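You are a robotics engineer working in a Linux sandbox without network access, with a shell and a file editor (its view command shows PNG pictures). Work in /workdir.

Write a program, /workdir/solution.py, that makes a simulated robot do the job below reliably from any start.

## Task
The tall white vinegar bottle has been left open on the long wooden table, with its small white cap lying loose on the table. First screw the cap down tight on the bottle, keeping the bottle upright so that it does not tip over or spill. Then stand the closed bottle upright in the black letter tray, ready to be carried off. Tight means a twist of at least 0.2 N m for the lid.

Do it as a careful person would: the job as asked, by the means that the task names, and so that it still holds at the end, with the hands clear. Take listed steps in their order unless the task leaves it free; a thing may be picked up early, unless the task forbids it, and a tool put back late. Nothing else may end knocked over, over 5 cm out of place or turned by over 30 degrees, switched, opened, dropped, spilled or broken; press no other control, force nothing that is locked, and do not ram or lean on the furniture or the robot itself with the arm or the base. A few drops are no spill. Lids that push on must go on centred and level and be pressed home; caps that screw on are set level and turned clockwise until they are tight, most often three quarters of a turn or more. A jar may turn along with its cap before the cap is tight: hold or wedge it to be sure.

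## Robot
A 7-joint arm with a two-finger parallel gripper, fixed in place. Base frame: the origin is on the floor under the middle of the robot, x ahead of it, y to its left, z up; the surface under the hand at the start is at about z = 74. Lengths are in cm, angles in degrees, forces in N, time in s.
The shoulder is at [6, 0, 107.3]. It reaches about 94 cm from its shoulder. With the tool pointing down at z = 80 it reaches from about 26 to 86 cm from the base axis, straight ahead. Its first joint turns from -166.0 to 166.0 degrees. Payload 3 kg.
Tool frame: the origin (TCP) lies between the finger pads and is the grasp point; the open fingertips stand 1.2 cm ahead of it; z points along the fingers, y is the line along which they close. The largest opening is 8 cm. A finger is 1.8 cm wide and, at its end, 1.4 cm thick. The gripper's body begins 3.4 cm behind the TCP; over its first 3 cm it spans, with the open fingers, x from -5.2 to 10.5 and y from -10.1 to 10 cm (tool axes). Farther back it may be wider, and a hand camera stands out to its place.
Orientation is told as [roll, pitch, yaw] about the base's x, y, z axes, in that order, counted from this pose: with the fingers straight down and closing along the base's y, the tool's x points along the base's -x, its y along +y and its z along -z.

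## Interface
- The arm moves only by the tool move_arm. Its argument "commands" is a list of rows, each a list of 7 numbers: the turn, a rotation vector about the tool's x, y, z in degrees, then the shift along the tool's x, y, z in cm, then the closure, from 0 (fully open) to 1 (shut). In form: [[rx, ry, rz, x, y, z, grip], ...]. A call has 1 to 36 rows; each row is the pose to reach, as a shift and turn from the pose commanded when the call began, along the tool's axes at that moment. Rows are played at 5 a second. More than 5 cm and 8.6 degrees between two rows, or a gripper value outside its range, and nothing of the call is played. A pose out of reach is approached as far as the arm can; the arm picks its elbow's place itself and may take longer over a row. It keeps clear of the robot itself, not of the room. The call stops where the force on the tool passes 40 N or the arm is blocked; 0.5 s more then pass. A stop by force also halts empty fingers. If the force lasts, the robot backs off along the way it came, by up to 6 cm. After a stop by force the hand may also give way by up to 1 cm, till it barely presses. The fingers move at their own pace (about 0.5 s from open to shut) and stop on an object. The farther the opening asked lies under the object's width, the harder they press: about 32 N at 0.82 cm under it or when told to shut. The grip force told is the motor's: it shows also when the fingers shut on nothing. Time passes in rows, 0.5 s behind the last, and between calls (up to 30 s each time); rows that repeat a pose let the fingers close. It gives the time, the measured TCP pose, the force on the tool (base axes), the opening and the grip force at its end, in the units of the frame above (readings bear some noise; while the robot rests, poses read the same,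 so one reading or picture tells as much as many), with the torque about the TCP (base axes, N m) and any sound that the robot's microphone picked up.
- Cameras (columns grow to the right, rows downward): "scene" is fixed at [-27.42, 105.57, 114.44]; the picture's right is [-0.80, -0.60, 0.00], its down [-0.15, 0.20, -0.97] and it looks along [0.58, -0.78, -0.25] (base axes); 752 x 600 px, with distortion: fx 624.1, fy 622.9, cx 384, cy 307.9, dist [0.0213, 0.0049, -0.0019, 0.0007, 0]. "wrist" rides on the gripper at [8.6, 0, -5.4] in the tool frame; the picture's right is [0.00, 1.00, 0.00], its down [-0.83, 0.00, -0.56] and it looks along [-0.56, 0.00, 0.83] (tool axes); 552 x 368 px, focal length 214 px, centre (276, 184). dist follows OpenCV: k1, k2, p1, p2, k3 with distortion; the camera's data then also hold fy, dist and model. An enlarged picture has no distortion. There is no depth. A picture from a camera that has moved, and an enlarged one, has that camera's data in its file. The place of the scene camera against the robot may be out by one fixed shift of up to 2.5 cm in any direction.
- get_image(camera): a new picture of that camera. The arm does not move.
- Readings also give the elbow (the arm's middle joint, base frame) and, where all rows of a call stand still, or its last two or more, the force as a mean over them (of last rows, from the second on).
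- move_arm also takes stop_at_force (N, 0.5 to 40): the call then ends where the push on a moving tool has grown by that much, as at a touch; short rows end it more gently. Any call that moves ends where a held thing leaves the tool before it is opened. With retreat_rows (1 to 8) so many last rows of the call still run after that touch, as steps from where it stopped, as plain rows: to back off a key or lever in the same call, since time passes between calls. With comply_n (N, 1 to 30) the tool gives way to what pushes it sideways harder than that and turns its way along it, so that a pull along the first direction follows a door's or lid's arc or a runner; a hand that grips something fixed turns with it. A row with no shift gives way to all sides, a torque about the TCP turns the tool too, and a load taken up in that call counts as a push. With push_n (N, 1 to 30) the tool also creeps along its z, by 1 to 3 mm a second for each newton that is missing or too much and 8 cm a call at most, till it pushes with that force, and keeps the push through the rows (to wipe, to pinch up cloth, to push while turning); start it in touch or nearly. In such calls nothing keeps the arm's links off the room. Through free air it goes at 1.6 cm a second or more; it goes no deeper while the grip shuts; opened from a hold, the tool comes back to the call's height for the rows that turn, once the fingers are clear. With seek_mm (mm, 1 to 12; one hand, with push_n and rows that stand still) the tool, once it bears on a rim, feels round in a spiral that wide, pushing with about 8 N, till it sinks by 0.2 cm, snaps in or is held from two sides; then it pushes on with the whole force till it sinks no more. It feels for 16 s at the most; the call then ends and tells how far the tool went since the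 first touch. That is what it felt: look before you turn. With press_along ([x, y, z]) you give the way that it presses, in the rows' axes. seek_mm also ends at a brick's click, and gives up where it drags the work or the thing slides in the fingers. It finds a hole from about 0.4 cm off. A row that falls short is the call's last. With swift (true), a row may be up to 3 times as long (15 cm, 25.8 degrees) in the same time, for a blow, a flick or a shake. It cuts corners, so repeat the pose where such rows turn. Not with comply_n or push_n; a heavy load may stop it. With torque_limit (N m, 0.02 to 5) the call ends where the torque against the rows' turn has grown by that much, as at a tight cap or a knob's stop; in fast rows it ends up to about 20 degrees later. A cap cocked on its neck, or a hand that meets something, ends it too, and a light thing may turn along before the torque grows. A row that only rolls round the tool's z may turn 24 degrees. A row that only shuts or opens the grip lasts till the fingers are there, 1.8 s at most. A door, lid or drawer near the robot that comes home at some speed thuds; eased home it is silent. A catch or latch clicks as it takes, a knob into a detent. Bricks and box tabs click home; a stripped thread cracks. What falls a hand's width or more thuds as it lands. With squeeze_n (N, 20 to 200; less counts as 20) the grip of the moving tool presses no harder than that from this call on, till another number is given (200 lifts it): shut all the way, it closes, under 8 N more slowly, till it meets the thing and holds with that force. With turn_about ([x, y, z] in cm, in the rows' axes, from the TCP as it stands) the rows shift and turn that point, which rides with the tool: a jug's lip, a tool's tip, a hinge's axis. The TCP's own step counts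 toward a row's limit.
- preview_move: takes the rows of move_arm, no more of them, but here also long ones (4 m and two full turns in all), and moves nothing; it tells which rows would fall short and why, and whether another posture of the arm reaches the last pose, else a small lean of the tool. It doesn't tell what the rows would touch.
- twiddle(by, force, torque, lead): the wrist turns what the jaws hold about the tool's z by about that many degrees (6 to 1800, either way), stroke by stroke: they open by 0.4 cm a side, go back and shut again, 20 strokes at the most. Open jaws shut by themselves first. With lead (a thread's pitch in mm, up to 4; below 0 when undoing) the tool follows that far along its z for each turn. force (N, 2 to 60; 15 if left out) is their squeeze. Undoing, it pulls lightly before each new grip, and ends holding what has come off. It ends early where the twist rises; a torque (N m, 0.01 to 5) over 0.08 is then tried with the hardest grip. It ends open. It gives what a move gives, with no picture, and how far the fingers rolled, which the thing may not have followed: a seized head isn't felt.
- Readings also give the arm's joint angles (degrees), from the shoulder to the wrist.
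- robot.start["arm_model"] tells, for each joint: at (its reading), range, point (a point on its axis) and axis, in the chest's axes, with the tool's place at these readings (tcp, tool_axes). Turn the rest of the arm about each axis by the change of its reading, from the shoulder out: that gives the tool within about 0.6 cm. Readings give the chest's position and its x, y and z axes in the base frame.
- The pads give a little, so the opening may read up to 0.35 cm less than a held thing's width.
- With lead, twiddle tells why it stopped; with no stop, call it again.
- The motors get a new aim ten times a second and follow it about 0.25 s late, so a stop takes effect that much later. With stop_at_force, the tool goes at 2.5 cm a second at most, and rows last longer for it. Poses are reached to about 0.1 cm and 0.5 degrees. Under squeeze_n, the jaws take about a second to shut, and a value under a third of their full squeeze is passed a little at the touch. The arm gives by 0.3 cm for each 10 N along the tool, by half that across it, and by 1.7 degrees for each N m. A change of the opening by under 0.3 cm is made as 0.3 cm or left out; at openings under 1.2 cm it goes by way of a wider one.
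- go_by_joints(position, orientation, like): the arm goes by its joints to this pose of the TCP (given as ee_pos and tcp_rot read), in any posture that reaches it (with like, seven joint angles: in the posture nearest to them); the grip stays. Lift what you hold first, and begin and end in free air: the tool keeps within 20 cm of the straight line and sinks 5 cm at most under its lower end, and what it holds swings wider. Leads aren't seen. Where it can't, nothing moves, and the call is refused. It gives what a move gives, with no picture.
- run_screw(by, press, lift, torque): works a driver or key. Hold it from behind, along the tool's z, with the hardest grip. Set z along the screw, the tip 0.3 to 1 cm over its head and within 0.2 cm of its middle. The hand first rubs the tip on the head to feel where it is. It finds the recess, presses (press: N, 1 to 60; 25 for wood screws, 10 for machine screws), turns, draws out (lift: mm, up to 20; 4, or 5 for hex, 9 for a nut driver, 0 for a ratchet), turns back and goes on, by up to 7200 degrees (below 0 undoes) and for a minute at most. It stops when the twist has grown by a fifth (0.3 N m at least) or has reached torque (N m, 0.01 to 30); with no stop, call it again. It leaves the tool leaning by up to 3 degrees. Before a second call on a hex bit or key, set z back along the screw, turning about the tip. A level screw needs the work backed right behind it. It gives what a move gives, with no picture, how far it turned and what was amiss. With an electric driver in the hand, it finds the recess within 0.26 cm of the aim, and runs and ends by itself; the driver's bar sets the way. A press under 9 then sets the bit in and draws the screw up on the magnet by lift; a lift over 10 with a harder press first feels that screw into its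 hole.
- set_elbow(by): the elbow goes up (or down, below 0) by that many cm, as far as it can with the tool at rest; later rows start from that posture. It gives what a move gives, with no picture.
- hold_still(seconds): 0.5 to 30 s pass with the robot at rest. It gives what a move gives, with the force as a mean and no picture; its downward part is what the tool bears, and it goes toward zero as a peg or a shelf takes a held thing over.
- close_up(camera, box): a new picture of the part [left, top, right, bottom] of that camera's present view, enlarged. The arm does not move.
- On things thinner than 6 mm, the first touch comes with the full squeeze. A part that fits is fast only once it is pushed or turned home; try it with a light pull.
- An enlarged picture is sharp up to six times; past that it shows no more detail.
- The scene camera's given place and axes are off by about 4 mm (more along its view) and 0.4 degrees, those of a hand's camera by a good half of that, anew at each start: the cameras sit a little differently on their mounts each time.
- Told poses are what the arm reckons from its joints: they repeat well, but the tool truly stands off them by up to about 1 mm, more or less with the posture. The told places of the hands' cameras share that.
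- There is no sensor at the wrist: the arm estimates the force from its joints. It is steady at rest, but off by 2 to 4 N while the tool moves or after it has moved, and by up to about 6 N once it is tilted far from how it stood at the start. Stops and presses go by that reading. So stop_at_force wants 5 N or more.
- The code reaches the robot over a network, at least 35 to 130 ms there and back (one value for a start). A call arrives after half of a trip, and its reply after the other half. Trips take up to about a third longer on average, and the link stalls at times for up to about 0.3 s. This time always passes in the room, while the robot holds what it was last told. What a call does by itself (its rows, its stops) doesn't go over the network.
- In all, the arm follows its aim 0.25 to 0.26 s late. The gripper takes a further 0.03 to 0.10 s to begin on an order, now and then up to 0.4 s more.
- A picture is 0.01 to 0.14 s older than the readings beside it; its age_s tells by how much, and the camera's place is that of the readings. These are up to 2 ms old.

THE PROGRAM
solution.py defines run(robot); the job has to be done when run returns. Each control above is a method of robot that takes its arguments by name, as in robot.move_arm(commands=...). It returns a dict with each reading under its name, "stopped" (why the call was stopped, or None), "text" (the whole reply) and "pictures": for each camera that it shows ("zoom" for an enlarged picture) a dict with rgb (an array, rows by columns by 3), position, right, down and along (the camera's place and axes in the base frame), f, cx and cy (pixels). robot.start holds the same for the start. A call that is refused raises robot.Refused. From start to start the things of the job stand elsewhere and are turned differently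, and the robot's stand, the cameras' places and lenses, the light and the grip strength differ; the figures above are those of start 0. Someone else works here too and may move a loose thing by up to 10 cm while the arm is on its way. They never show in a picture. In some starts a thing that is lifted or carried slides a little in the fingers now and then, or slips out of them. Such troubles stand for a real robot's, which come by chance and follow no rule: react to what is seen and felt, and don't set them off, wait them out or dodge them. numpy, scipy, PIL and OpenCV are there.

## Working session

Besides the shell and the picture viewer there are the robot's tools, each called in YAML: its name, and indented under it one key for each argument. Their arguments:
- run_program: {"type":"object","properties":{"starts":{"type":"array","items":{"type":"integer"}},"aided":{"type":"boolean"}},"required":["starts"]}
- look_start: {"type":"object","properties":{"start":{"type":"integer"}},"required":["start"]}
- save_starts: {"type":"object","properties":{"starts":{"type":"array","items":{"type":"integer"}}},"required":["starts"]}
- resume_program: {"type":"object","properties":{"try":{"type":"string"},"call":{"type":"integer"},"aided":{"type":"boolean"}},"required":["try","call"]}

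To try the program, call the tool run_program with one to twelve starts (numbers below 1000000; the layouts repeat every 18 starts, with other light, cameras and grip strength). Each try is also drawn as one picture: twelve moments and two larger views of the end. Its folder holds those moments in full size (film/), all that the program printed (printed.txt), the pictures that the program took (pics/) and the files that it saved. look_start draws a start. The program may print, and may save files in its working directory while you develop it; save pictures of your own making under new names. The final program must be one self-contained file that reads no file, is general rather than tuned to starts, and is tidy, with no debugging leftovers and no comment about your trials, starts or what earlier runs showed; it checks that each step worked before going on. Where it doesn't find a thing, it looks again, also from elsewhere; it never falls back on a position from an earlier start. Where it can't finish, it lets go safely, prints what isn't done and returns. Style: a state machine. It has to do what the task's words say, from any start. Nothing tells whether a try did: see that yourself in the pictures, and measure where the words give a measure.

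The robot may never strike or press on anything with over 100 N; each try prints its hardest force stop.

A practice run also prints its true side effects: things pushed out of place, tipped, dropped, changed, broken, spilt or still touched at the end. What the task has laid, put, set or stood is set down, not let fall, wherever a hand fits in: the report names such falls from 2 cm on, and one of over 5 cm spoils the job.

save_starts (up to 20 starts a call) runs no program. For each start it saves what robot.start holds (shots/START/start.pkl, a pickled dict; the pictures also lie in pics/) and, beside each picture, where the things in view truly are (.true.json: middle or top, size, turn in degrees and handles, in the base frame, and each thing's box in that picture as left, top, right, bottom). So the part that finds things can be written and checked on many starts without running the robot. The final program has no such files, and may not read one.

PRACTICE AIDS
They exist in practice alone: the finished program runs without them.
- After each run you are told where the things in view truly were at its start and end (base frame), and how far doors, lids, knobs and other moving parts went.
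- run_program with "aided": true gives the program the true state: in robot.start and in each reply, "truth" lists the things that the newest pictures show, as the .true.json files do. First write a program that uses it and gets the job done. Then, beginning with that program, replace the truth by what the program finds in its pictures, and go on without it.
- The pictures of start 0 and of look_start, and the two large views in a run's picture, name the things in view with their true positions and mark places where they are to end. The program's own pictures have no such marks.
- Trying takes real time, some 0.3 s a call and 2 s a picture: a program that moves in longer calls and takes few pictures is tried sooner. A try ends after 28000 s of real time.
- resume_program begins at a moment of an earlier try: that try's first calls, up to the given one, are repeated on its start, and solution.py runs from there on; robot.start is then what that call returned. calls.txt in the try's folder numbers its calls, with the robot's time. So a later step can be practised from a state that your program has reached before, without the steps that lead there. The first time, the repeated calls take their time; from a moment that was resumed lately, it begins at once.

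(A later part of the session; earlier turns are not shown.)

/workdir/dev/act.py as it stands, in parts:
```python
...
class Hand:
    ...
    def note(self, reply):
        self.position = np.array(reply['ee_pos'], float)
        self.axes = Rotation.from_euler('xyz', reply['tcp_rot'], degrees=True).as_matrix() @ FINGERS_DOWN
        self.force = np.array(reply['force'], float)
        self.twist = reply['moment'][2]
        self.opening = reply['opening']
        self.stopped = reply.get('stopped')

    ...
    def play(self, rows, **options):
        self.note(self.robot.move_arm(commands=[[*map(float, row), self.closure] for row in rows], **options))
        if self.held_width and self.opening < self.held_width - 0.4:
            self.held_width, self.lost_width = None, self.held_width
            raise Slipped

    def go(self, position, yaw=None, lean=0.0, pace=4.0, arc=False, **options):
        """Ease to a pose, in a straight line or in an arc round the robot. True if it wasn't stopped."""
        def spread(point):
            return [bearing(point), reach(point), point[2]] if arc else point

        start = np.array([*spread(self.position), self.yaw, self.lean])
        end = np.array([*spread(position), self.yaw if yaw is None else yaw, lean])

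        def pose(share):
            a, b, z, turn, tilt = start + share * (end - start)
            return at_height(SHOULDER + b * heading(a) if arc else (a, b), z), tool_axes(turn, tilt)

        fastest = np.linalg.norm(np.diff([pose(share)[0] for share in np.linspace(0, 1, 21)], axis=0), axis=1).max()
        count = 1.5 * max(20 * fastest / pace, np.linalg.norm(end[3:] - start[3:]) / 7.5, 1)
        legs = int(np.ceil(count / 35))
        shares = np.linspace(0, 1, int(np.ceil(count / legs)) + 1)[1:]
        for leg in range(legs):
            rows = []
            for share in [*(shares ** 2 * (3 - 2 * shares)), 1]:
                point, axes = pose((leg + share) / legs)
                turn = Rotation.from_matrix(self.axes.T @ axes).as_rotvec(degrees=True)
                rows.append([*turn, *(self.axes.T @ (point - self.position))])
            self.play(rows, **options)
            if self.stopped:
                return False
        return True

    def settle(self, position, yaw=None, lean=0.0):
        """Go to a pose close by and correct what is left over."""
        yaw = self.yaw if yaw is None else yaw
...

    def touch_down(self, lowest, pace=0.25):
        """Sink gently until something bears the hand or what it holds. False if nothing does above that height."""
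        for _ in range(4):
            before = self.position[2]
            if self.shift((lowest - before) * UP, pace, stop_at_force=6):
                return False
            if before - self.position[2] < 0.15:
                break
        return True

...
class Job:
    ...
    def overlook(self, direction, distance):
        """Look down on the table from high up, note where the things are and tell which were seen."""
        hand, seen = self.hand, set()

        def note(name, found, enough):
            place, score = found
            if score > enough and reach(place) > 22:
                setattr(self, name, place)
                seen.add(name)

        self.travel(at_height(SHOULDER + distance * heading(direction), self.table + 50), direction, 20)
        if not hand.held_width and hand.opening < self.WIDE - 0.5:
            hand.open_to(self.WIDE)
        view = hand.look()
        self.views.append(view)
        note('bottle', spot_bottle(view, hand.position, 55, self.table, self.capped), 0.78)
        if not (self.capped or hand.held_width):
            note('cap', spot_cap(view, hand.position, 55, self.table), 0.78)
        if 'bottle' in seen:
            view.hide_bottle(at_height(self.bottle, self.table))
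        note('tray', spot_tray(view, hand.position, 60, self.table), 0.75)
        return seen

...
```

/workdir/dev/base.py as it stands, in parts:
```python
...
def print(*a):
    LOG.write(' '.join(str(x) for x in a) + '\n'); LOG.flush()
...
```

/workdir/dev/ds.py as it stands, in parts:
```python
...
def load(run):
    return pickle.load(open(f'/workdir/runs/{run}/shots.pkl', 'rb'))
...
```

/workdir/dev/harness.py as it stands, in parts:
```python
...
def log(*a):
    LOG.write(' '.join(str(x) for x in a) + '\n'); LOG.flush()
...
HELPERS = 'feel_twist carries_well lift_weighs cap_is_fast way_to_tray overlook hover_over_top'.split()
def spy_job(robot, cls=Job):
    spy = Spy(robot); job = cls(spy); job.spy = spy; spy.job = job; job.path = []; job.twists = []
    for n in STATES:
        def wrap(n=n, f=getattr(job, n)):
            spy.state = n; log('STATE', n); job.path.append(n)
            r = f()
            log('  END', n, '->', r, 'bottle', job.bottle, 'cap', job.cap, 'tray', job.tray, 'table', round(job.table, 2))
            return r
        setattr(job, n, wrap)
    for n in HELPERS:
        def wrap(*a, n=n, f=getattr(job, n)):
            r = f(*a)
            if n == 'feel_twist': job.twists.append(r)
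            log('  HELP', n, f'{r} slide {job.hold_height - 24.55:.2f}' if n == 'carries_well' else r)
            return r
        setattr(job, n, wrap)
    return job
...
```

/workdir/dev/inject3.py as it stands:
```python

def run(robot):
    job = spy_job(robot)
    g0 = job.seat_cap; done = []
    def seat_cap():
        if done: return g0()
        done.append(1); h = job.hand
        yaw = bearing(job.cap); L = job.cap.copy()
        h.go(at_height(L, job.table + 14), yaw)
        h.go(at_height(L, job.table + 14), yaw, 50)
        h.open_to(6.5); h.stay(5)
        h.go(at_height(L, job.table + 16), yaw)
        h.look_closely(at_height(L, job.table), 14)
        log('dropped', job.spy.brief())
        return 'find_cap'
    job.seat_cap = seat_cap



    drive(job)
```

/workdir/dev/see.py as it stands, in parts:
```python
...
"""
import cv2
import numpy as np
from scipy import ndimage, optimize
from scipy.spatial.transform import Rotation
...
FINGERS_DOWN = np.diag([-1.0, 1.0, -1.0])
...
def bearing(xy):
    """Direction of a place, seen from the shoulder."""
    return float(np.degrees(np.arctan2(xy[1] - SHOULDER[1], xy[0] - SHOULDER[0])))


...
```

```bash
cd /workdir && python3 -c "
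import pickle,numpy as np,glob
for d in sorted(glob.glob('runs/021_*')+glob.glob('runs/027_*')):
    try: J=pickle.load(open(d+'/joints.pkl','rb'))
    except Exception as e: print(d,'-'); continue
    m={}
    for n,s,q,e,p in J:
        m[s]=max(m.get(s,0),abs(q[2]))
    print(d,{k[:7]:round(v) for k,v in m.items()})
"; python3 -c "
import pickle
s=pickle.load(open('/workdir/shots/0/start.pkl','rb'));print(s['arm_model']['range']);print(s.keys())"
```

```text
runs/021_start44 -
runs/021_start45 -
runs/021_start53 -
runs/021_start54 -
runs/021_start55 -
runs/021_start56 -
runs/021_start57 -
runs/021_start58 -
runs/021_start59 -
runs/021_start60 -
runs/021_start61 -
runs/021_start62 -
runs/027_start1 {'survey': 2, 'measure': 36, 'find_ca': 67, 'make_ro': 20, 'pick_ca': 33, 'turn_ca': 67, 'seat_ca': 61, 'recover': 32, 'run_dow': 61, 'tighten': 38, 'review': 53, 'lift_bo': 22, 'carry': 50, 'set_dow': 50}
runs/027_start10 {'survey': 14, 'measure': 13, 'find_ca': 67, 'make_ro': 20, 'pick_ca': 47, 'turn_ca': 67, 'seat_ca': 54, 'run_dow': 79, 'tighten': 80, 'review': 114, 'lift_bo': 114, 'carry': 116, 'set_dow': 114}
runs/027_start13 {'survey': 2, 'measure': 19, 'find_ca': 62, 'pick_ca': 47, 'make_ro': 31, 'turn_ca': 66, 'seat_ca': 60, 'recover': 42, 'run_dow': 56, 'tighten': 35, 'review': 55, 'lift_bo': 27, 'carry': 53, 'set_dow': 52}
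runs/027_start14 {'survey': 3, 'measure': 36, 'find_ca': 14, 'make_ro': 6, 'pick_ca': 16, 'seat_ca': 32, 'run_dow': 32, 'tighten': 18, 'review': 36, 'lift_bo': 2, 'carry': 33, 'set_dow': 35}
runs/027_start16 {'survey': 1, 'measure': 15, 'find_ca': 62, 'pick_ca': 38, 'recover': 34, 'make_ro': 24, 'turn_ca': 63, 'seat_ca': 34, 'run_dow': 29, 'tighten': 18, 'review': 34, 'lift_bo': 10, 'carry': 33, 'set_dow': 32}
runs/027_start17 {'survey': 4, 'measure': 36, 'find_ca': 16, 'make_ro': 7, 'pick_ca': 15, 'seat_ca': 33, 'run_dow': 33, 'tighten': 19, 'review': 31, 'lift_bo': 7, 'carry': 30, 'set_dow': 30}
runs/027_start4 {'survey': 2, 'measure': 31, 'find_ca': 69, 'make_ro': 15, 'pick_ca': 55, 'turn_ca': 67, 'seat_ca': 65, 'run_dow': 65, 'tighten': 51, 'review': 53, 'lift_bo': 31, 'carry': 49, 'set_dow': 50}
runs/027_start5 {'survey': 0, 'measure': 34, 'find_ca': 13, 'make_ro': 13, 'pick_ca': 13, 'seat_ca': 19, 'run_dow': 41, 'tighten': 41, 'review': 49, 'lift_bo': 34, 'carry': 47, 'set_dow': 47}
[[-164.0, 164.0], [-99.0, 99.0], [-164.0, 164.0], [6.0, 174.0], [-164.0, 164.0], [-33.0, 179.0], [-209.0, 119.0]]
dict_keys(['stopped', 'text', 't', 'ee_pos', 'tcp_rot', 'force', 'moment', 'opening', 'grip_force', 'joint angles', 'elbow', 'chest position', 'chest axes', 'pictures', 'arm_model'])
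```

```bash
cd /workdir && for s in 1 13 16; do echo == $s; cat runs/027_start$s/printed.txt; n=$(grep -n "STATE recover" runs/027_start$s/log.txt | head -1 | cut -d: -f1); sed -n "$((n-12)),$((n+3))p" runs/027_start$s/log.txt | cut -c1-220; done
```

```text
== 1
make_room find_cap pick_cap find_cap pick_cap make_room find_cap make_room find_cap pick_cap turn_cap find_cap pick_cap seat_cap recover find_cap CAP PUT [0.27]
  151 t=250.4 n=5  p=[43.7, 24.76, 82.16] r=[0.2, 0.0, 33.7] F=[0.7, -1.6, 0.9] Mz=0.03 o=6.47 g=0.1 q7=-15.4 
  152 close_up  B[21.7, 39.8, 86.6] y84 t0 L[38.2, 21.3, 74.8] y-57 t0 T[17.6, 74.9, 77.0] y-45 t0 rel -141
  153 t=251.9 n=4  p=[38.15, 21.2, 78.2] r=[0.2, -0.1, 33.7] F=[2.0, 0.5, 0.0] Mz=0.05 o=6.47 g=0.1 q7=-23.2 
  154 t=253.7 n=6  p=[38.24, 21.28, 75.38] r=[-0.2, 0.2, 33.7] F=[0.9, 0.4, -1.2] Mz=0.1 o=6.47 g=0.0 q7=-27.4 
  155 t=254.9 n=3  p=[38.18, 21.29, 75.45] r=[0.2, 0.0, 33.7] F=[0.6, 0.7, -1.6] Mz=-0.05 o=6.47 g=0.1 q7=-28.4 
  156 t=256.1 n=3  p=[38.19, 21.21, 75.45] r=[-0.1, -0.4, 33.7] F=[0.7, 1.1, -1.9] Mz=-0.1 o=6.47 g=0.0 q7=-28.6 
  157 t=257.5 n=3  p=[38.19, 21.21, 75.45] r=[-0.1, -0.4, 33.7] F=[0.7, 1.0, -1.9] Mz=-0.11 o=3.48 g=31.8 q7=-28.6 
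  158 t=259.0 n=5  p=[38.18, 21.25, 79.41] r=[-0.2, 0.2, 33.8] F=[0.3, -0.6, -1.9] Mz=-0.2 o=3.48 g=32.0 q7=-19.0 
  END pick_cap -> seat_cap bottle [21.57 39.66] cap [38.19 21.24] tray [17.41 74.38 46.24] table 74.04
STATE seat_cap
  159 t=261.8 n=11  p=[38.2, 21.17, 105.36] r=[0.5, 0.2, 33.8] F=[-0.6, 0.7, -1.8] Mz=-0.15 o=3.48 g=32.3 q7=13.5 
  160 t=263.7 n=22  p=[36.89, 23.89, 106.03] r=[-0.5, 0.4, 59.9] F=[0.2, -0.6, 0.1] Mz=0.0 o=0.0 g=24.0 q7=-6.5 stopped in row 7: the held thing left the tool; the commanded pose is now the measured one heard: thud
STATE recover
  161 t=265.3 n=3  p=[36.9, 23.87, 106.02] r=[-0.5, 0.4, 59.9] F=[0.9, -0.3, -0.2] Mz=0.04 o=6.55 g=0.0 q7=-6.5 
  162 t=268.3 n=12 {'stop_at_force': 7} p=[36.91, 23.89, 109.56] r=[-0.5, 0.4, 59.9] F=[0.3, 0.1, -1.0] Mz=-0.03 o=6.55 g=0.2 q7=-6.8 
  END recover -> find_cap bottle [21.57 39.66] cap [38.19 21.24] tray [17.41 74.38 46.24] table 74.04
== 13
pick_cap find_cap pick_cap make_room find_cap pick_cap turn_cap find_cap pick_cap seat_cap recover find_cap CAP PUT [0.25]
  115 close_up  B[10.6, 46.7, 86.6] y-167 t0 L[33.5, 25.4, 74.8] y54 t0 T[17.7, 75.0, 77.0] y-45 t0 rel -139
  116 t=204.0 n=5  p=[38.11, 29.65, 81.87] r=[0.3, 0.2, 42.2] F=[-0.4, 0.1, -0.9] Mz=-0.09 o=6.45 g=0.1 q7=-18.8 
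  117 close_up  B[10.6, 46.7, 86.6] y-167 t0 L[33.5, 25.4, 74.8] y54 t0 T[17.7, 75.0, 77.0] y-45 t0 rel -139
  118 t=205.6 n=4  p=[33.37, 25.2, 78.1] r=[-0.2, 0.1, 42.2] F=[-0.7, 1.2, -0.7] Mz=-0.08 o=6.45 g=0.1 q7=-29.2 
  119 t=207.5 n=6  p=[33.38, 25.32, 75.2] r=[0.0, -0.3, 42.2] F=[-0.1, -1.0, 3.1] Mz=-0.17 o=6.45 g=0.1 q7=-38.0 
  120 t=208.8 n=3  p=[33.4, 25.29, 75.2] r=[0.0, 0.1, 42.2] F=[2.8, 0.1, 3.0] Mz=-0.18 o=6.45 g=0.1 q7=-37.3 
  121 t=210.2 n=3  p=[33.33, 25.2, 75.21] r=[0.0, 0.1, 42.2] F=[0.8, -0.4, 5.1] Mz=-0.08 o=3.48 g=40.5 q7=-37.6 
  122 t=211.9 n=5  p=[33.32, 25.2, 79.09] r=[0.0, 0.1, 42.3] F=[-1.2, 0.4, 0.2] Mz=-0.25 o=3.48 g=40.2 q7=-25.8 
  END pick_cap -> seat_cap bottle [10.51 47.08] cap [33.38 25.25] tray [18.15 75.18 43.6 ] table 73.81
STATE seat_cap
  123 t=214.7 n=11  p=[33.39, 25.15, 105.13] r=[0.3, 0.1, 42.2] F=[-0.2, 0.0, -1.6] Mz=-0.15 o=3.48 g=39.9 q7=18.8 
  124 t=217.8 n=23  p=[28.8, 33.29, 106.96] r=[0.0, 0.3, 110.1] F=[-0.1, -1.4, -1.3] Mz=-0.14 o=0.0 g=31.1 q7=-34.2 stopped in row 13: the held thing left the tool; the commanded pose is now the measured one heard: thud
STATE recover
  125 t=219.5 n=3  p=[28.79, 33.3, 106.95] r=[0.0, 0.3, 110.0] F=[0.5, -1.3, -1.6] Mz=-0.07 o=6.51 g=0.0 q7=-34.2 
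  126 t=222.5 n=12 {'stop_at_force': 7} p=[28.77, 33.3, 110.45] r=[0.0, 0.3, 110.0] F=[1.1, 1.8, -0.9] Mz=-0.07 o=6.51 g=0.3 q7=-34.6 
  END recover -> find_cap bottle [10.51 47.08] cap [33.38 25.25] tray [18.15 75.18 43.6 ] table 73.81
== 16
pick_cap recover find_cap pick_cap make_room find_cap pick_cap turn_cap find_cap pick_cap seat_cap recover find_cap pick_cap turn_cap find_cap CAP PUT [0.28]
  20 t=34.5 n=7  p=[52.37, 31.94, 90.67] r=[-0.3, 0.0, 34.7] F=[0.2, 0.9, 1.8] Mz=0.17 o=6.5 g=0.1 q7=0.2 
  21 close_up  B[24.7, 34.3, 86.6] y29 t0 L[46.7, 28.3, 74.8] y-45 t0 T[19.0, 76.2, 77.0] y-45 t0 rel -74
  22 t=36.1 n=5  p=[52.09, 32.17, 82.21] r=[0.2, 0.0, 34.8] F=[-1.4, 0.7, 0.9] Mz=0.2 o=6.5 g=0.1 q7=0.1 
  23 close_up  B[24.7, 34.3, 86.6] y29 t0 L[46.7, 28.3, 74.8] y-45 t0 T[19.0, 76.2, 77.0] y-45 t0 rel -74
  24 t=37.5 n=4  p=[46.74, 28.33, 78.26] r=[0.2, 0.0, 34.8] F=[-1.3, 0.5, -0.1] Mz=0.07 o=6.5 g=0.1 q7=0.1 
  25 t=39.3 n=6  p=[46.84, 28.28, 75.45] r=[-0.3, 0.0, 34.8] F=[-1.7, 0.7, 1.5] Mz=0.03 o=6.5 g=0.1 q7=0.9 
  26 t=40.5 n=3  p=[46.72, 28.33, 75.45] r=[0.2, 0.0, 34.7] F=[-1.0, -0.1, -0.4] Mz=0.12 o=6.5 g=0.0 q7=0.4 
  27 t=41.9 n=3  p=[46.71, 28.34, 75.44] r=[0.2, 0.0, 34.7] F=[-1.1, 0.0, -0.4] Mz=0.12 o=3.45 g=28.8 q7=0.4 
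  28 t=43.4 n=5  p=[46.74, 28.36, 79.41] r=[-0.3, 0.0, 34.7] F=[-0.1, 0.4, 0.1] Mz=0.11 o=3.45 g=28.9 q7=1.0 
  END pick_cap -> seat_cap bottle [24.79 34.38] cap [46.76 28.34] tray [19.13 75.69 45.57] table 74.07
  29 t=45.0 n=5  p=[46.68, 28.36, 88.12] r=[0.2, 0.0, 34.7] F=[-0.4, -0.7, -2.4] Mz=0.03 o=3.45 g=29.5 q7=0.1 
  30 t=46.3 n=12  p=[46.72, 28.36, 88.11] r=[-0.3, 15.5, 34.7] F=[-0.8, -0.6, 0.4] Mz=0.12 o=0.0 g=22.8 q7=0.7 stopped in row 5: the held thing left the tool; the commanded pose is now the measured one heard: thud
STATE recover
  31 t=47.9 n=3  p=[46.72, 28.37, 88.1] r=[-0.3, 15.5, 34.7] F=[-0.7, -0.6, 0.1] Mz=0.11 o=6.53 g=0.0 q7=0.7 
  32 t=50.9 n=12 {'stop_at_force': 7} p=[46.73, 28.36, 91.65] r=[-0.3, 15.5, 34.7] F=[-0.4, -1.2, -1.3] Mz=0.13 o=6.53 g=0.1 q7=0.6 
  END recover -> find_cap bottle [24.79 34.38] cap [46.76 28.34] tray [19.13 75.69 45.57] table 74.07
```

```bash
cd /workdir/dev && cp act.py act_v6.py && python3 - <<'E'
s=open('act.py').read()
s=s.replace("""        self.axes = Rotation.from_euler('xyz', reply['tcp_rot'], degrees=True).as_matrix() @ FINGERS_DOWN
""","""        self.orientation, self.joints = list(reply['tcp_rot']), list(reply['joint angles'])
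        self.axes = Rotation.from_euler('xyz', self.orientation, degrees=True).as_matrix() @ FINGERS_DOWN
""")
s=s.replace('''        """Ease to a pose, in a straight line or in an arc round the robot. True if it wasn't stopped."""''','''        """Ease to a pose, in a straight line or in an arc round the robot. True if it gets there."""''')
s=s.replace("""            self.play(rows, **options)
            if self.stopped:
                return False
        return True
""","""            self.play(rows, **options)
            if not self.stopped and np.linalg.norm(self.position - point) > 1.5:
                self.stopped = 'the pose is out of reach'
            if self.stopped:
                return False
        return True
""")
s=s.replace("""    def touch_down(self, lowest, pace=0.25):""","""    def unwind(self):
        \"\"\"Bring an elbow that has wandered aside back over the arm. The hand swings, so it has to be high up.\"\"\"
        _, shoulder, upper_arm, elbow, _, wrist, _ = self.joints
        if abs(upper_arm) > 25:
            with suppress(self.robot.Refused):
                self.note(self.robot.go_by_joints(position=self.position.tolist(), orientation=self.orientation,
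                                                  like=[bearing(self.position), shoulder, 0, elbow, 0, wrist, 0]))

    def touch_down(self, lowest, pace=0.25):""")
s=s.replace("""self.table + 50), direction, 20)
""","""self.table + 50), direction, 20)
        hand.unwind()
""")
open('act.py','w').write(s)
s=open('see.py').read()
s=s.replace('"""\nimport cv2\n','"""\nfrom contextlib import suppress\n\nimport cv2\n')
open('see.py','w').write(s)
s=open('harness.py').read()
if 'SHORT' not in s:
    s=s.replace("""    for n in HELPERS:
""","""    def go(position, *a, f=job.hand.go, **k):
        r = f(position, *a, **k); d = np.linalg.norm(job.hand.position - position)
        if d > 0.6: log('  SHORT', round(d, 1), r, job.hand.stopped)
        return r
    job.hand.go = go
    for n in HELPERS:
""")
open('harness.py','w').write(s)
E
diff act_v6.py act.py; head -12 see.py; cat see.py act.py harness.py inject3.py > ../solution.py
```

```text
30c30,31
<         self.axes = Rotation.from_euler('xyz', reply['tcp_rot'], degrees=True).as_matrix() @ FINGERS_DOWN
---
>         self.orientation, self.joints = list(reply['tcp_rot']), list(reply['joint angles'])
>         self.axes = Rotation.from_euler('xyz', self.orientation, degrees=True).as_matrix() @ FINGERS_DOWN
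57c58
<         """Ease to a pose, in a straight line or in an arc round the robot. True if it wasn't stopped."""
---
>         """Ease to a pose, in a straight line or in an arc round the robot. True if it gets there."""
78a80,81
>             if not self.stopped and np.linalg.norm(self.position - point) > 1.5:
>                 self.stopped = 'the pose is out of reach'
108a112,119
>     def unwind(self):
>         """Bring an elbow that has wandered aside back over the arm. The hand swings, so it has to be high up."""
>         _, shoulder, upper_arm, elbow, _, wrist, _ = self.joints
>         if abs(upper_arm) > 25:
>             with suppress(self.robot.Refused):
>                 self.note(self.robot.go_by_joints(position=self.position.tolist(), orientation=self.orientation,
>                                                   like=[bearing(self.position), shoulder, 0, elbow, 0, wrist, 0]))
> 
292a304
>         hand.unwind()
"""Screw the loose cap onto the vinegar bottle, then stand the bottle in the letter tray.

A state machine (class Job) does the work; things are found with the hand camera alone.
Lengths are in cm, angles in degrees, forces in N and twists in N m.
"""
from contextlib import suppress

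import cv2
import numpy as np
from scipy import ndimage, optimize
from scipy.spatial.transform import Rotation
```

run_program:
  starts: [10,1,4,13]
  aided: true

```text
start 10: the program ran to its end; ended at 449 s after 248 calls; force stops 0; side effects: none; picture: runs/028_start10/film.png
truly, at the start (base frame, cm): white vinegar bottle middle [43.3, 19.6, 86.6], turned 166.0 degrees; outgoing tray middle [25.4, 75.6, 77.0], turned -45.0 degrees
truly, at the end (base frame, cm): white vinegar bottle middle [25.6, 75.3, 87.0], turned 88.0 degrees; outgoing tray middle [25.4, 75.6, 77.0], turned -45.0 degrees; lid middle [25.6, 75.3, 99.2], turned 153.0 degrees
make_room find_cap pick_cap find_cap pick_cap make_room find_cap pick_cap turn_cap find_cap CAP PUT [0.28]

start 1: the program ran to its end; ended at 418 s after 263 calls; force stops 1, the hardest at 40 N; side effects: none; picture: runs/028_start1/film.png
truly, at the start (base frame, cm): white vinegar bottle middle [29.5, 35.9, 86.6], turned 109.0 degrees; outgoing tray middle [17.6, 74.9, 77.0], turned -45.0 degrees
truly, at the end (base frame, cm): white vinegar bottle middle [21.8, 39.8, 86.6], turned 106.0 degrees; outgoing tray middle [17.6, 74.9, 77.0], turned -45.0 degrees; lid middle [43.2, 18.3, 75.8], turned 116.0 degrees; contract middle [58.6, 37.4, 74.2], turned 43.0 degrees
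Stopping: the step find_cap keeps failing.
Not done: the cap is not known to be screwed down tight.
Not done: the bottle is not known to stand in the tray.
make_room find_cap pick_cap find_cap pick_cap make_room find_cap pick_cap turn_cap find_cap pick_cap recover find_cap pick_cap seat_cap recover find_cap pick_cap turn_cap recover find_cap pick_cap find_cap pick_cap find_cap pick_cap find_cap pick_cap find_cap pick_cap find_cap pick_cap find_cap pick_cap find_cap pick_cap find_cap pick_cap find_cap pick_cap find_cap pick_cap find_cap pick_cap find_cap pick_cap let_go []

start 4: the program ran to its end; ended at 386 s after 229 calls; force stops 0; side effects: none; picture: runs/028_start4/film.png
truly, at the start (base frame, cm): white vinegar bottle middle [31.5, 21.7, 86.6], turned 135.0 degrees; outgoing tray middle [32.5, 77.8, 77.0], turned -36.0 degrees
truly, at the end (base frame, cm): white vinegar bottle middle [31.9, 75.8, 87.0], turned 51.0 degrees; outgoing tray middle [32.5, 77.8, 77.0], turned -36.0 degrees; lid middle [31.9, 75.8, 99.2], turned 174.0 degrees
truly, parts that move: label printer print button slides from 0 (shut) to 2 (open) mm: -0 at the start, -0 to -0 on the way, -0 at the end; label printer power button slides from 0 (shut) to 2 (open) mm: -0 at the start, -0 to -0 on the way, -0 at the end; label printer lid turns from 0 (shut) to 100 (open) degrees: -0 at the start, -0 to -0 on the way, -0 at the end
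make_room find_cap pick_cap find_cap pick_cap make_room find_cap pick_cap turn_cap find_cap CAP PUT [0.25]

start 13: the program ran to its end; ended at 316 s after 177 calls; force stops 0; side effects: none; picture: runs/028_start13/film.png
truly, at the start (base frame, cm): white vinegar bottle middle [17.0, 37.8, 86.6], turned -177.0 degrees; outgoing tray middle [17.7, 75.0, 77.0], turned -45.0 degrees; lid middle [43.1, 24.7, 74.8], turned -45.0 degrees
truly, at the end (base frame, cm): white vinegar bottle middle [18.3, 75.5, 87.0], turned 82.0 degrees; outgoing tray middle [17.7, 75.0, 77.0], turned -45.0 degrees; lid middle [18.3, 75.5, 99.2], turned 159.0 degrees
pick_cap find_cap pick_cap turn_cap find_cap CAP PUT [0.26]
```

```bash
cd /workdir && n=$(grep -n "STATE recover" runs/028_start1/log.txt | head -1 | cut -d: -f1); sed -n "$((n-6)),$((n+110))p" runs/028_start1/log.txt | cut -c1-230; grep -h "SHORT\|like" runs/028_*/log.txt | cut -c1-260
```

```text
  135 close_up  B[21.8, 39.8, 86.6] y106 t0 L[38.0, 21.3, 74.8] y-57 t0 T[17.6, 74.9, 77.0] y-45 t0 rel -163
  136 t=225.0 n=4  p=[38.07, 21.26, 78.31] r=[0.0, -0.2, 33.5] F=[0.2, 0.7, 0.9] Mz=-0.07 o=6.47 g=0.0 q7=-22.9 
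  137 t=226.8 n=6  p=[38.06, 21.35, 75.35] r=[0.0, -0.1, 33.5] F=[-0.7, -0.6, 0.7] Mz=-0.06 o=6.47 g=0.0 q7=-28.6 
  138 t=228.0 n=3  p=[38.04, 21.26, 75.42] r=[0.1, -0.1, 33.5] F=[-0.9, -0.6, 0.4] Mz=0.04 o=6.47 g=0.0 q7=-28.6 
  139 t=229.4 n=3  p=[38.03, 21.26, 75.41] r=[0.3, 0.2, 33.5] F=[-0.8, -0.8, 0.1] Mz=0.07 o=3.48 g=31.9 q7=-28.5 
  140 t=230.9 n=5  p=[38.05, 21.28, 79.47] r=[-0.1, 0.1, 33.5] F=[0.7, -1.4, -0.1] Mz=-0.1 o=0.0 g=25.1 q7=-19.0 stopped in row 5: the held thing left the tool; the commanded pose is now the measured one
STATE recover
  141 t=232.5 n=3  p=[38.05, 21.27, 79.46] r=[-0.1, 0.1, 33.5] F=[0.7, -1.5, -0.1] Mz=-0.09 o=6.53 g=0.0 q7=-19.0 
  142 t=235.5 n=12 {'stop_at_force': 7} p=[38.02, 21.27, 82.99] r=[-0.1, 0.1, 33.5] F=[0.3, -1.2, -1.7] Mz=0.04 o=6.53 g=0.0 q7=-7.4 
  END recover -> find_cap bottle [21.86 39.6 ] cap [38.07 21.3 ] tray [17.67 74.27 46.1 ] table 74.05
STATE find_cap
  143 t=238.1 n=10  p=[37.98, 21.23, 105.31] r=[-0.1, 0.1, 33.5] F=[-1.2, 0.5, -0.4] Mz=-0.11 o=6.53 g=0.0 q7=14.2 
  144 t=240.4 n=9  p=[34.29, 18.82, 124.05] r=[0.0, 19.9, 33.6] F=[-0.5, 0.1, -1.9] Mz=0.03 o=6.53 g=0.1 q7=11.4 
  145 get_image  B[21.8, 39.8, 86.6] y106 t0 T[17.6, 74.9, 77.0] y-45 t0
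  HELP overlook {'tray', 'cap', 'bottle'}
  END find_cap -> pick_cap bottle [21.79 39.72] cap [37.02 21.29] tray [17.74 74.29 46.  ] table 74.05
STATE pick_cap
  146 t=242.3 n=3  p=[34.3, 18.83, 124.04] r=[0.0, 19.9, 33.7] F=[-0.4, 0.2, -1.8] Mz=0.03 o=6.53 g=0.1 q7=11.4 
  147 t=244.7 n=9  p=[42.41, 24.98, 106.36] r=[0.1, 0.2, 34.4] F=[-1.2, -0.4, 0.3] Mz=0.12 o=6.53 g=0.1 q7=9.6 
  148 t=245.9 n=3  p=[42.41, 24.99, 106.36] r=[-0.2, -0.3, 34.4] F=[-0.6, -0.6, -0.4] Mz=0.08 o=6.53 g=0.1 q7=10.0 
  149 close_up  B[21.8, 39.8, 86.6] y106 t0 L[37.1, 21.3, 74.8] y-67 t0 T[17.6, 74.9, 77.0] y-45 t0 rel -173
  150 t=248.0 n=7  p=[42.53, 24.86, 90.61] r=[0.2, 0.1, 34.4] F=[-0.5, -0.3, -0.1] Mz=-0.02 o=6.53 g=0.1 q7=0.6 
  151 close_up  B[21.8, 39.8, 86.6] y106 t0 L[37.1, 21.3, 74.8] y-67 t0 T[17.6, 74.9, 77.0] y-45 t0 rel -173
  152 t=249.7 n=5  p=[42.49, 24.9, 82.17] r=[0.2, 0.1, 34.4] F=[-0.1, -0.6, 1.2] Mz=-0.12 o=6.53 g=0.0 q7=-15.2 
  153 close_up  B[21.8, 39.8, 86.6] y106 t0 L[37.1, 21.3, 74.8] y-67 t0 T[17.6, 74.9, 77.0] y-45 t0 rel -173
  154 t=251.2 n=4  p=[37.12, 21.24, 78.3] r=[-0.2, 0.2, 34.5] F=[0.8, 0.9, 0.8] Mz=0.08 o=6.53 g=0.0 q7=-22.6 
  155 t=252.9 n=6  p=[37.13, 21.35, 75.39] r=[0.2, -0.1, 34.5] F=[0.6, -0.5, -0.1] Mz=0.06 o=6.53 g=0.0 q7=-29.8 
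  156 t=254.3 n=3  p=[37.13, 21.35, 75.4] r=[0.2, -0.1, 34.5] F=[0.6, -0.4, 0.1] Mz=0.07 o=3.46 g=31.7 q7=-29.8 
  157 t=255.9 n=5  p=[37.06, 21.36, 79.34] r=[-0.2, 0.1, 34.5] F=[0.2, 0.0, -2.7] Mz=-0.13 o=3.46 g=32.2 q7=-19.2 
  END pick_cap -> seat_cap bottle [21.79 39.72] cap [37.11 21.31] tray [17.74 74.29 46.  ] table 74.05
STATE seat_cap
  158 t=258.7 n=11  p=[37.03, 21.25, 105.42] r=[0.2, -0.1, 34.5] F=[-0.2, -0.3, -1.3] Mz=-0.21 o=3.43 g=31.8 q7=15.5 
  159 t=261.1 n=22  p=[35.25, 25.18, 106.4] r=[-0.3, 0.3, 73.0] F=[-0.2, -0.7, 0.3] Mz=0.01 o=0.0 g=25.2 q7=-14.9 stopped in row 9: the held thing left the tool; the commanded pose is now the measured one heard: thud
STATE recover
  160 t=262.7 n=3  p=[35.25, 25.18, 106.41] r=[-0.3, 0.3, 73.0] F=[-0.4, -0.8, 0.5] Mz=0.01 o=6.5 g=0.1 q7=-14.9 
  161 t=265.6 n=12 {'stop_at_force': 7} p=[35.26, 25.15, 109.91] r=[-0.3, 0.3, 72.9] F=[-0.6, -0.2, -0.6] Mz=-0.04 o=6.5 g=0.1 q7=-15.2 
  END recover -> find_cap bottle [21.79 39.72] cap [37.11 21.31] tray [17.74 74.29 46.  ] table 74.05
STATE find_cap
  162 t=268.2 n=10  p=[34.06, 19.22, 124.03] r=[0.0, 19.8, 34.7] F=[-0.6, 0.9, -1.3] Mz=-0.19 o=6.5 g=0.0 q7=12.1 
  163 t=270.1 n=0 {'position': [34.06, 19.22, 124.03], 'orientation': [0.0, 19.8, 34.7], 'like': [34.409614595890254, -28.9, 0, 116.6, 0, 109.0, 0]} p=[34.1, 19.26, 124.05] r=[0.2, 19.5, 34.9] F=[-1.5, -0.5, 1.3] Mz=0.19 o=6.5 g=0
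  164 get_image  B[21.8, 39.8, 86.6] y106 t0 T[17.6, 74.9, 77.0] y-45 t0
  HELP overlook {'tray', 'cap', 'bottle'}
  END find_cap -> pick_cap bottle [21.9  39.76] cap [43.51 18.39] tray [17.68 74.45 45.25] table 74.05
STATE pick_cap
  165 t=272.0 n=3  p=[34.08, 19.25, 124.06] r=[0.2, 19.5, 34.9] F=[-1.5, -0.5, 1.4] Mz=0.19 o=6.5 g=0.1 q7=-0.8 
  166 t=274.6 n=10  p=[49.3, 21.08, 106.29] r=[-0.1, 0.2, 26.2] F=[-1.0, 0.2, 1.5] Mz=-0.06 o=6.5 g=0.0 q7=0.3 
  167 t=275.8 n=3  p=[49.28, 21.25, 106.29] r=[-0.1, 0.2, 26.2] F=[-1.0, -0.6, 1.0] Mz=-0.03 o=6.5 g=0.2 q7=0.4 
  168 close_up  B[21.8, 39.8, 86.6] y106 t0 L[43.5, 18.4, 74.8] y140 t180 T[17.6, 74.9, 77.0] y-45 t0 rel 34
  169 t=277.9 n=7  p=[49.43, 21.22, 90.71] r=[0.1, -0.3, 25.7] F=[-1.1, 0.2, 2.6] Mz=0.07 o=6.5 g=0.0 q7=0.0 
  170 close_up  B[21.8, 39.8, 86.6] y106 t0 L[43.5, 18.4, 74.8] y140 t180 T[17.6, 74.9, 77.0] y-45 t0 rel 34
  171 t=279.6 n=5  p=[49.45, 21.14, 82.17] r=[-0.3, 0.1, 26.2] F=[0.0, -0.2, -1.5] Mz=0.06 o=6.5 g=0.1 q7=-0.2 
  172 close_up  B[21.8, 39.8, 86.6] y106 t0 L[43.5, 18.4, 74.8] y140 t180 T[17.6, 74.9, 77.0] y-45 t0 rel 34
  END pick_cap -> turn_cap bottle [21.9  39.76] cap [43.54 18.36] tray [17.68 74.45 45.25] table 74.05
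STATE turn_cap
  173 t=282.5 n=11  p=[43.98, 18.54, 80.66] r=[0.3, 49.9, 26.3] F=[0.3, 0.3, -2.0] Mz=-0.02 o=6.5 g=0.1 q7=-1.2 
  174 t=283.7 n=3  p=[44.01, 18.58, 78.39] r=[-0.2, 50.1, 25.9] F=[-1.6, 0.0, -1.1] Mz=0.09 o=6.5 g=0.0 q7=-1.0 
  175 t=285.4 n=6  p=[43.97, 18.55, 75.65] r=[-0.2, 50.2, 25.9] F=[-0.9, -2.4, 1.5] Mz=-0.12 o=6.5 g=0.0 q7=-1.0 
  176 t=286.8 n=3  p=[43.97, 18.55, 75.66] r=[-0.2, 50.2, 25.9] F=[-1.0, -2.5, 1.6] Mz=-0.12 o=3.46 g=31.6 q7=-1.0 
  177 t=288.8 n=7  p=[43.94, 18.55, 77.69] r=[-0.2, 50.1, 25.9] F=[-1.6, -0.3, -1.9] Mz=-0.13 o=3.46 g=31.8 q7=-0.9 
  178 t=294.7 n=19  p=[42.9, 18.06, 78.31] r=[0.5, -34.5, 25.9] F=[1.3, 0.6, 5.1] Mz=-0.03 o=2.76 g=9.1 q7=-92.3 stopped in row 19: the force on the tool passed its limit at 40 N (the readings are from after the stop); the 
STATE recover
  179 t=296.1 n=3  p=[42.9, 18.07, 78.13] r=[0.5, -34.5, 25.9] F=[1.2, 1.0, 2.0] Mz=0.03 o=6.45 g=0.0 q7=-92.3 
  180 t=299.0 n=12 {'stop_at_force': 7} p=[42.9, 18.15, 81.62] r=[0.5, -34.5, 25.9] F=[1.6, 0.2, 1.4] Mz=0.06 o=6.45 g=0.0 q7=-90.4 
  END recover -> find_cap bottle [21.9  39.76] cap [43.54 18.36] tray [17.68 74.45 45.25] table 74.05
STATE find_cap
  181 t=301.2 n=8  p=[42.94, 18.09, 82.69] r=[-0.1, 0.3, 25.9] F=[0.0, 0.4, -1.1] Mz=-0.17 o=6.45 g=0.1 q7=-47.4 
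  182 t=302.9 n=0 {'by': 20} p=[42.92, 18.12, 82.64] r=[-0.2, 0.3, 25.9] F=[0.1, -0.9, -0.4] Mz=-0.05 o=6.45 g=0.0 q7=-21.3 
  183 t=305.6 n=10  p=[42.9, 18.06, 105.35] r=[0.3, 0.1, 26.1] F=[-0.5, -0.6, -1.3] Mz=-0.01 o=6.45 g=0.1 q7=20.6 
  184 t=307.9 n=9  p=[36.49, 15.02, 124.04] r=[-0.3, 20.2, 25.7] F=[-0.3, 1.0, 0.2] Mz=-0.14 o=6.45 g=0.1 q7=19.8 
  185 t=310.4 n=0 {'position': [36.49, 15.02, 124.04], 'orientation': [-0.3, 20.2, 25.7], 'like': [26.225803815519022, -33.2, 0, 115.9, 0, 111.0, 0]} p=[36.47, 15.04, 124.08] r=[-0.3, 19.9, 25.9] F=[-2.1, -1.6, 0.8] Mz=-0.04 o=6.4
  186 get_image  B[21.8, 39.8, 86.6] y106 t0 T[17.6, 74.9, 77.0] y-45 t0
  HELP overlook {'cap', 'bottle'}
  END find_cap -> pick_cap bottle [21.77 39.74] cap [43.31 18.28] tray [17.68 74.45 45.25] table 74.05
STATE pick_cap
  187 t=312.3 n=3  p=[36.47, 15.04, 124.08] r=[-0.3, 19.8, 25.9] F=[-2.0, -1.8, 1.0] Mz=-0.05 o=6.45 g=0.1 q7=-1.8 
  188 t=314.9 n=10  p=[49.08, 21.07, 106.21] r=[0.1, 0.5, 25.8] F=[-0.5, 1.0, 0.7] Mz=0.11 o=6.45 g=0.0 q7=-1.0 
  189 t=316.0 n=3  p=[49.18, 21.06, 106.32] r=[-0.1, 0.1, 26.3] F=[-0.6, 0.6, -0.9] Mz=0.06 o=6.45 g=0.1 q7=-1.3 
  190 close_up  B[21.8, 39.8, 86.6] y106 t0 L[43.2, 18.3, 75.8] y116 t90 T[17.6, 74.9, 77.0] y-45 t0 rel 10
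  END pick_cap -> find_cap bottle [21.77 39.74] cap [43.31 18.28] tray [17.68 74.45 45.25] table 74.05
STATE find_cap
  191 t=318.7 n=10  p=[36.46, 15.02, 124.04] r=[0.0, 19.8, 26.1] F=[-0.4, -0.4, -2.7] Mz=-0.15 o=6.45 g=0.0 q7=-2.3 
  192 get_image  B[21.8, 39.8, 86.6] y106 t0 T[17.6, 74.9, 77.0] y-45 t0
  HELP overlook {'cap', 'bottle'}
  END find_cap -> pick_cap bottle [21.86 39.72] cap [43.3  18.26] tray [17.68 74.45 45.25] table 74.05
STATE pick_cap
  193 t=320.6 n=3  p=[36.46, 15.02, 124.04] r=[0.0, 19.8, 26.1] F=[-0.4, -0.4, -2.6] Mz=-0.16 o=6.45 g=0.1 q7=-2.2 
  194 t=323.2 n=10  p=[49.11, 21.02, 106.34] r=[0.1, 0.2, 26.0] F=[-0.1, -1.3, 0.7] Mz=0.14 o=6.45 g=0.1 q7=-1.4 
  195 t=324.4 n=3  p=[49.17, 21.2, 106.34] r=[-0.1, -0.3, 26.0] F=[-0.1, -0.8, -0.7] Mz=-0.05 o=6.45 g=0.1 q7=-1.0 
  196 close_up  B[21.8, 39.8, 86.6] y106 t0 L[43.2, 18.3, 75.8] y116 t90 T[17.6, 74.9, 77.0] y-45 t0 rel 10
  END pick_cap -> find_cap bottle [21.86 39.72] cap [43.3  18.26] tray [17.68 74.45 45.25] table 74.05
STATE find_cap
  197 t=327.1 n=10  p=[36.51, 14.94, 124.03] r=[0.0, 20.2, 26.3] F=[1.0, 0.4, -0.5] Mz=-0.05 o=6.45 g=0.1 q7=-2.8 
  198 get_image  B[21.8, 39.8, 86.6] y106 t0 T[17.6, 74.9, 77.0] y-45 t0
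  HELP overlook {'cap', 'bottle'}
  END find_cap -> pick_cap bottle [21.81 39.74] cap [43.1  18.44] tray [17.68 74.45 45.25] table 74.05
STATE pick_cap
  199 t=329.0 n=3  p=[36.52, 14.95, 124.03] r=[0.0, 20.2, 26.3] F=[1.1, 0.3, -0.6] Mz=-0.07 o=6.45 g=0.1 q7=-2.7 
  200 t=331.6 n=10  p=[49.02, 21.29, 106.43] r=[-0.1, -0.1, 26.4] F=[-1.0, -0.7, -0.1] Mz=-0.02 o=6.45 g=0.1 q7=-1.3 
  201 t=332.8 n=3  p=[48.9, 21.29, 106.34] r=[-0.1, -0.1, 26.4] F=[-0.1, -0.3, 0.3] Mz=0.05 o=6.45 g=0.0 q7=-1.3 
  202 close_up  B[21.8, 39.8, 86.6] y106 t0 L[43.2, 18.3, 75.8] y116 t90 T[17.6, 74.9, 77.0] y-45 t0 rel 10
  END pick_cap -> find_cap bottle [21.81 39.74] cap [43.1  18.44] tray [17.68 74.45 45.25] table 74.05
STATE find_cap
  203 t=335.5 n=10  p=[36.43, 15.19, 124.06] r=[0.1, 20.1, 26.2] F=[-0.2, -0.4, -0.1] Mz=-0.09 o=6.45 g=0.0 q7=-2.5 
  204 get_image  B[21.8, 39.8, 86.6] y106 t0 T[17.6, 74.9, 77.0] y-45 t0
  HELP overlook {'cap', 'bottle'}
  END find_cap -> pick_cap bottle [21.83 39.59] cap [43.27 18.18] tray [17.68 74.45 45.25] table 74.05
STATE pick_cap
  205 t=337.4 n=3  p=[36.45, 15.2, 124.06] r=[0.1, 20.1, 26.2] F=[-0.2, -0.4, -0.2] Mz=-0.11 o=6.45 g=0.1 q7=-2.5 
  206 t=339.9 n=10  p=[49.15, 21.02, 106.3] r=[0.3, 0.1, 26.0] F=[0.4, -0.3, -0.7] Mz=0.0 o=6.45 g=0.0 q7=-1.7 
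  207 t=341.1 n=3  p=[49.15, 21.02, 106.42] r=[-0.4, -0.1, 26.0] F=[1.0, 0.1, -1.2] Mz=0.04 o=6.45 g=0.0 q7=-1.1 
  208 close_up  B[21.8, 39.8, 86.6] y106 t0 L[43.2, 18.3, 75.8] y116 t90 T[17.6, 74.9, 77.0] y-45 t0 rel 10
  END pick_cap -> find_cap bottle [21.83 39.59] cap [43.27 18.18] tray [17.68 74.45 45.25] table 74.05
STATE find_cap
  209 t=343.8 n=10  p=[36.49, 14.88, 124.06] r=[0.1, 19.8, 26.2] F=[-1.4, -0.3, -2.1] Mz=0.03 o=6.45 g=0.0 q7=-2.4 
  210 get_image  B[21.8, 39.8, 86.6] y106 t0 T[17.6, 74.9, 77.0] y-45 t0
  HELP overlook {'cap', 'bottle'}
  END find_cap -> pick_cap bottle [21.79 39.78] cap [43.33 18.38] tray [17.68 74.45 45.25] table 74.05
  163 t=270.1 n=0 {'position': [34.06, 19.22, 124.03], 'orientation': [0.0, 19.8, 34.7], 'like': [34.409614595890254, -28.9, 0, 116.6, 0, 109.0, 0]} p=[34.1, 19.26, 124.05] r=[0.2, 19.5, 34.9] F=[-1.5, -0.5, 1.3] Mz=0.19 o=6.5 g=0.0 q7=-0.9 
  185 t=310.4 n=0 {'position': [36.49, 15.02, 124.04], 'orientation': [-0.3, 20.2, 25.7], 'like': [26.225803815519022, -33.2, 0, 115.9, 0, 111.0, 0]} p=[36.47, 15.04, 124.08] r=[-0.3, 19.9, 25.9] F=[-2.1, -1.6, 0.8] Mz=-0.04 o=6.45 g=0.1 q7=-1.9 
  137 t=237.9 n=0 {'position': [36.26, 16.88, 124.07], 'orientation': [0.2, 20.0, 29.5], 'like': [29.154181795808583, -28.3, 0, 115.4, 0, 109.3, 0]} p=[36.23, 16.97, 124.01] r=[0.1, 19.9, 29.5] F=[1.9, 2.1, -0.2] Mz=-0.08 o=6.47 g=0.1 q7=0.6 
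  215 t=363.4 n=0 {'position': [61.27, 9.49, 124.04], 'orientation': [-0.3, 20.2, 9.8], 'like': [9.742827579680815, 21.3, 0, 67.0, 0, 116.1, 0]} p=[61.28, 9.49, 124.0] r=[-0.1, 20.1, 9.8] F=[0.8, -0.2, -2.6] Mz=0.06 o=2.27 g=0.0 q7=-0.7 
  73 t=137.7 n=0 {'position': [34.18, 18.87, 123.75], 'orientation': [0.0, 20.0, 33.6], 'like': [33.80720789988082, -32.3, 0, 116.8, 0, 109.9, 0]} p=[34.16, 18.88, 123.75] r=[-0.3, 20.0, 33.7] F=[0.3, 1.5, -2.3] Mz=0.1 o=6.45 g=0.1 q7=-0.1 
  128 t=216.6 n=0 {'position': [36.55, 14.69, 124.11], 'orientation': [-0.1, 19.9, 25.4], 'like': [25.680623975585558, -34.5, 0, 116.1, 0, 111.1, 0]} p=[36.54, 14.68, 124.1] r=[-0.1, 19.7, 25.3] F=[-0.7, 0.3, 0.6] Mz=0.21 o=6.46 g=0.1 q7=-1.7 
```

View /workdir/runs/028_start1/film.png

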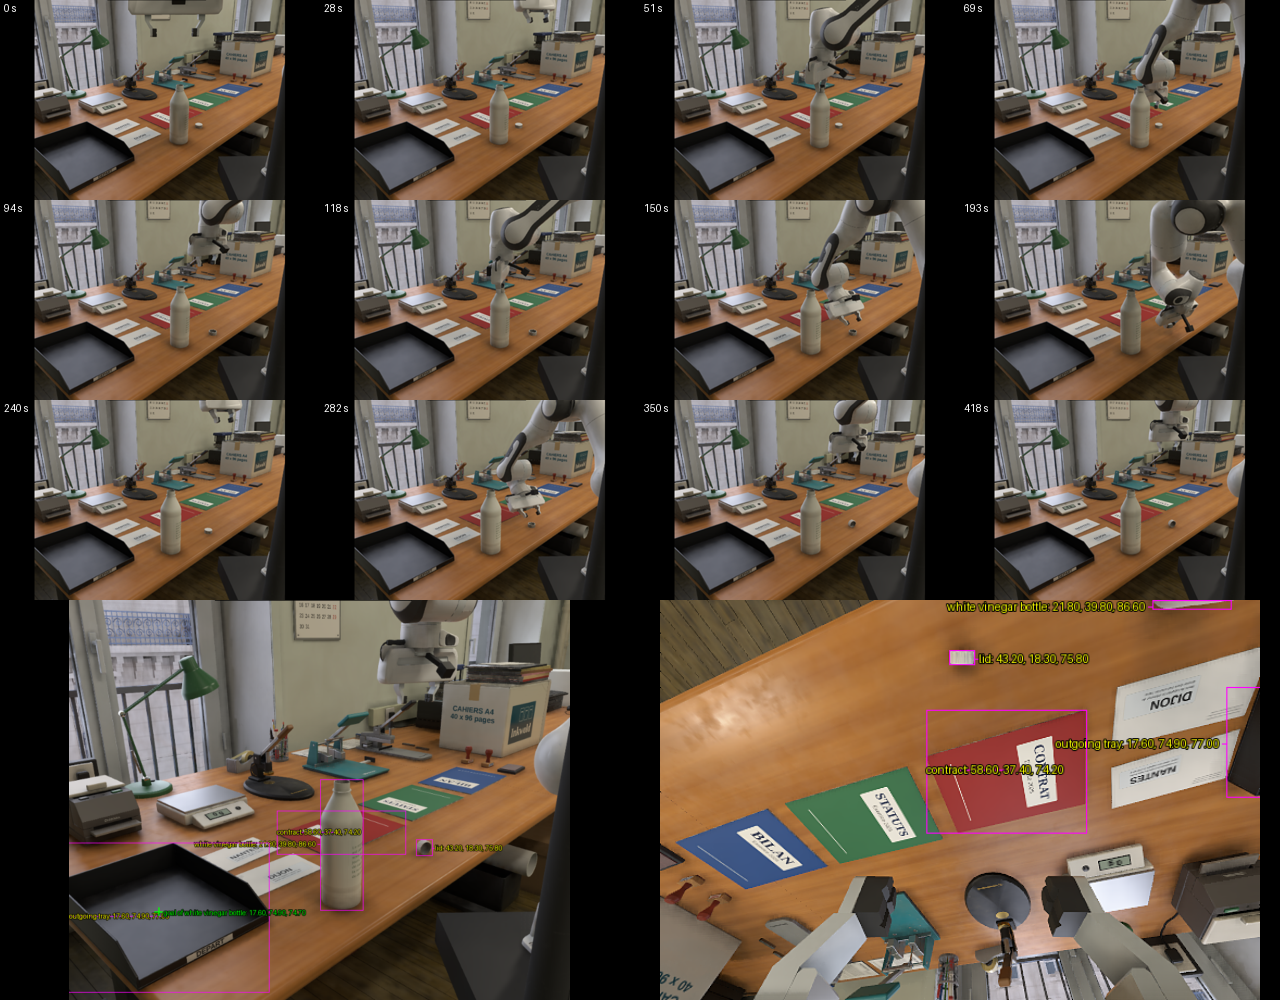

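```bash
cd /workdir/dev && cat see.py act.py harness.py > ../solution.py
```

```text
(no output)
```

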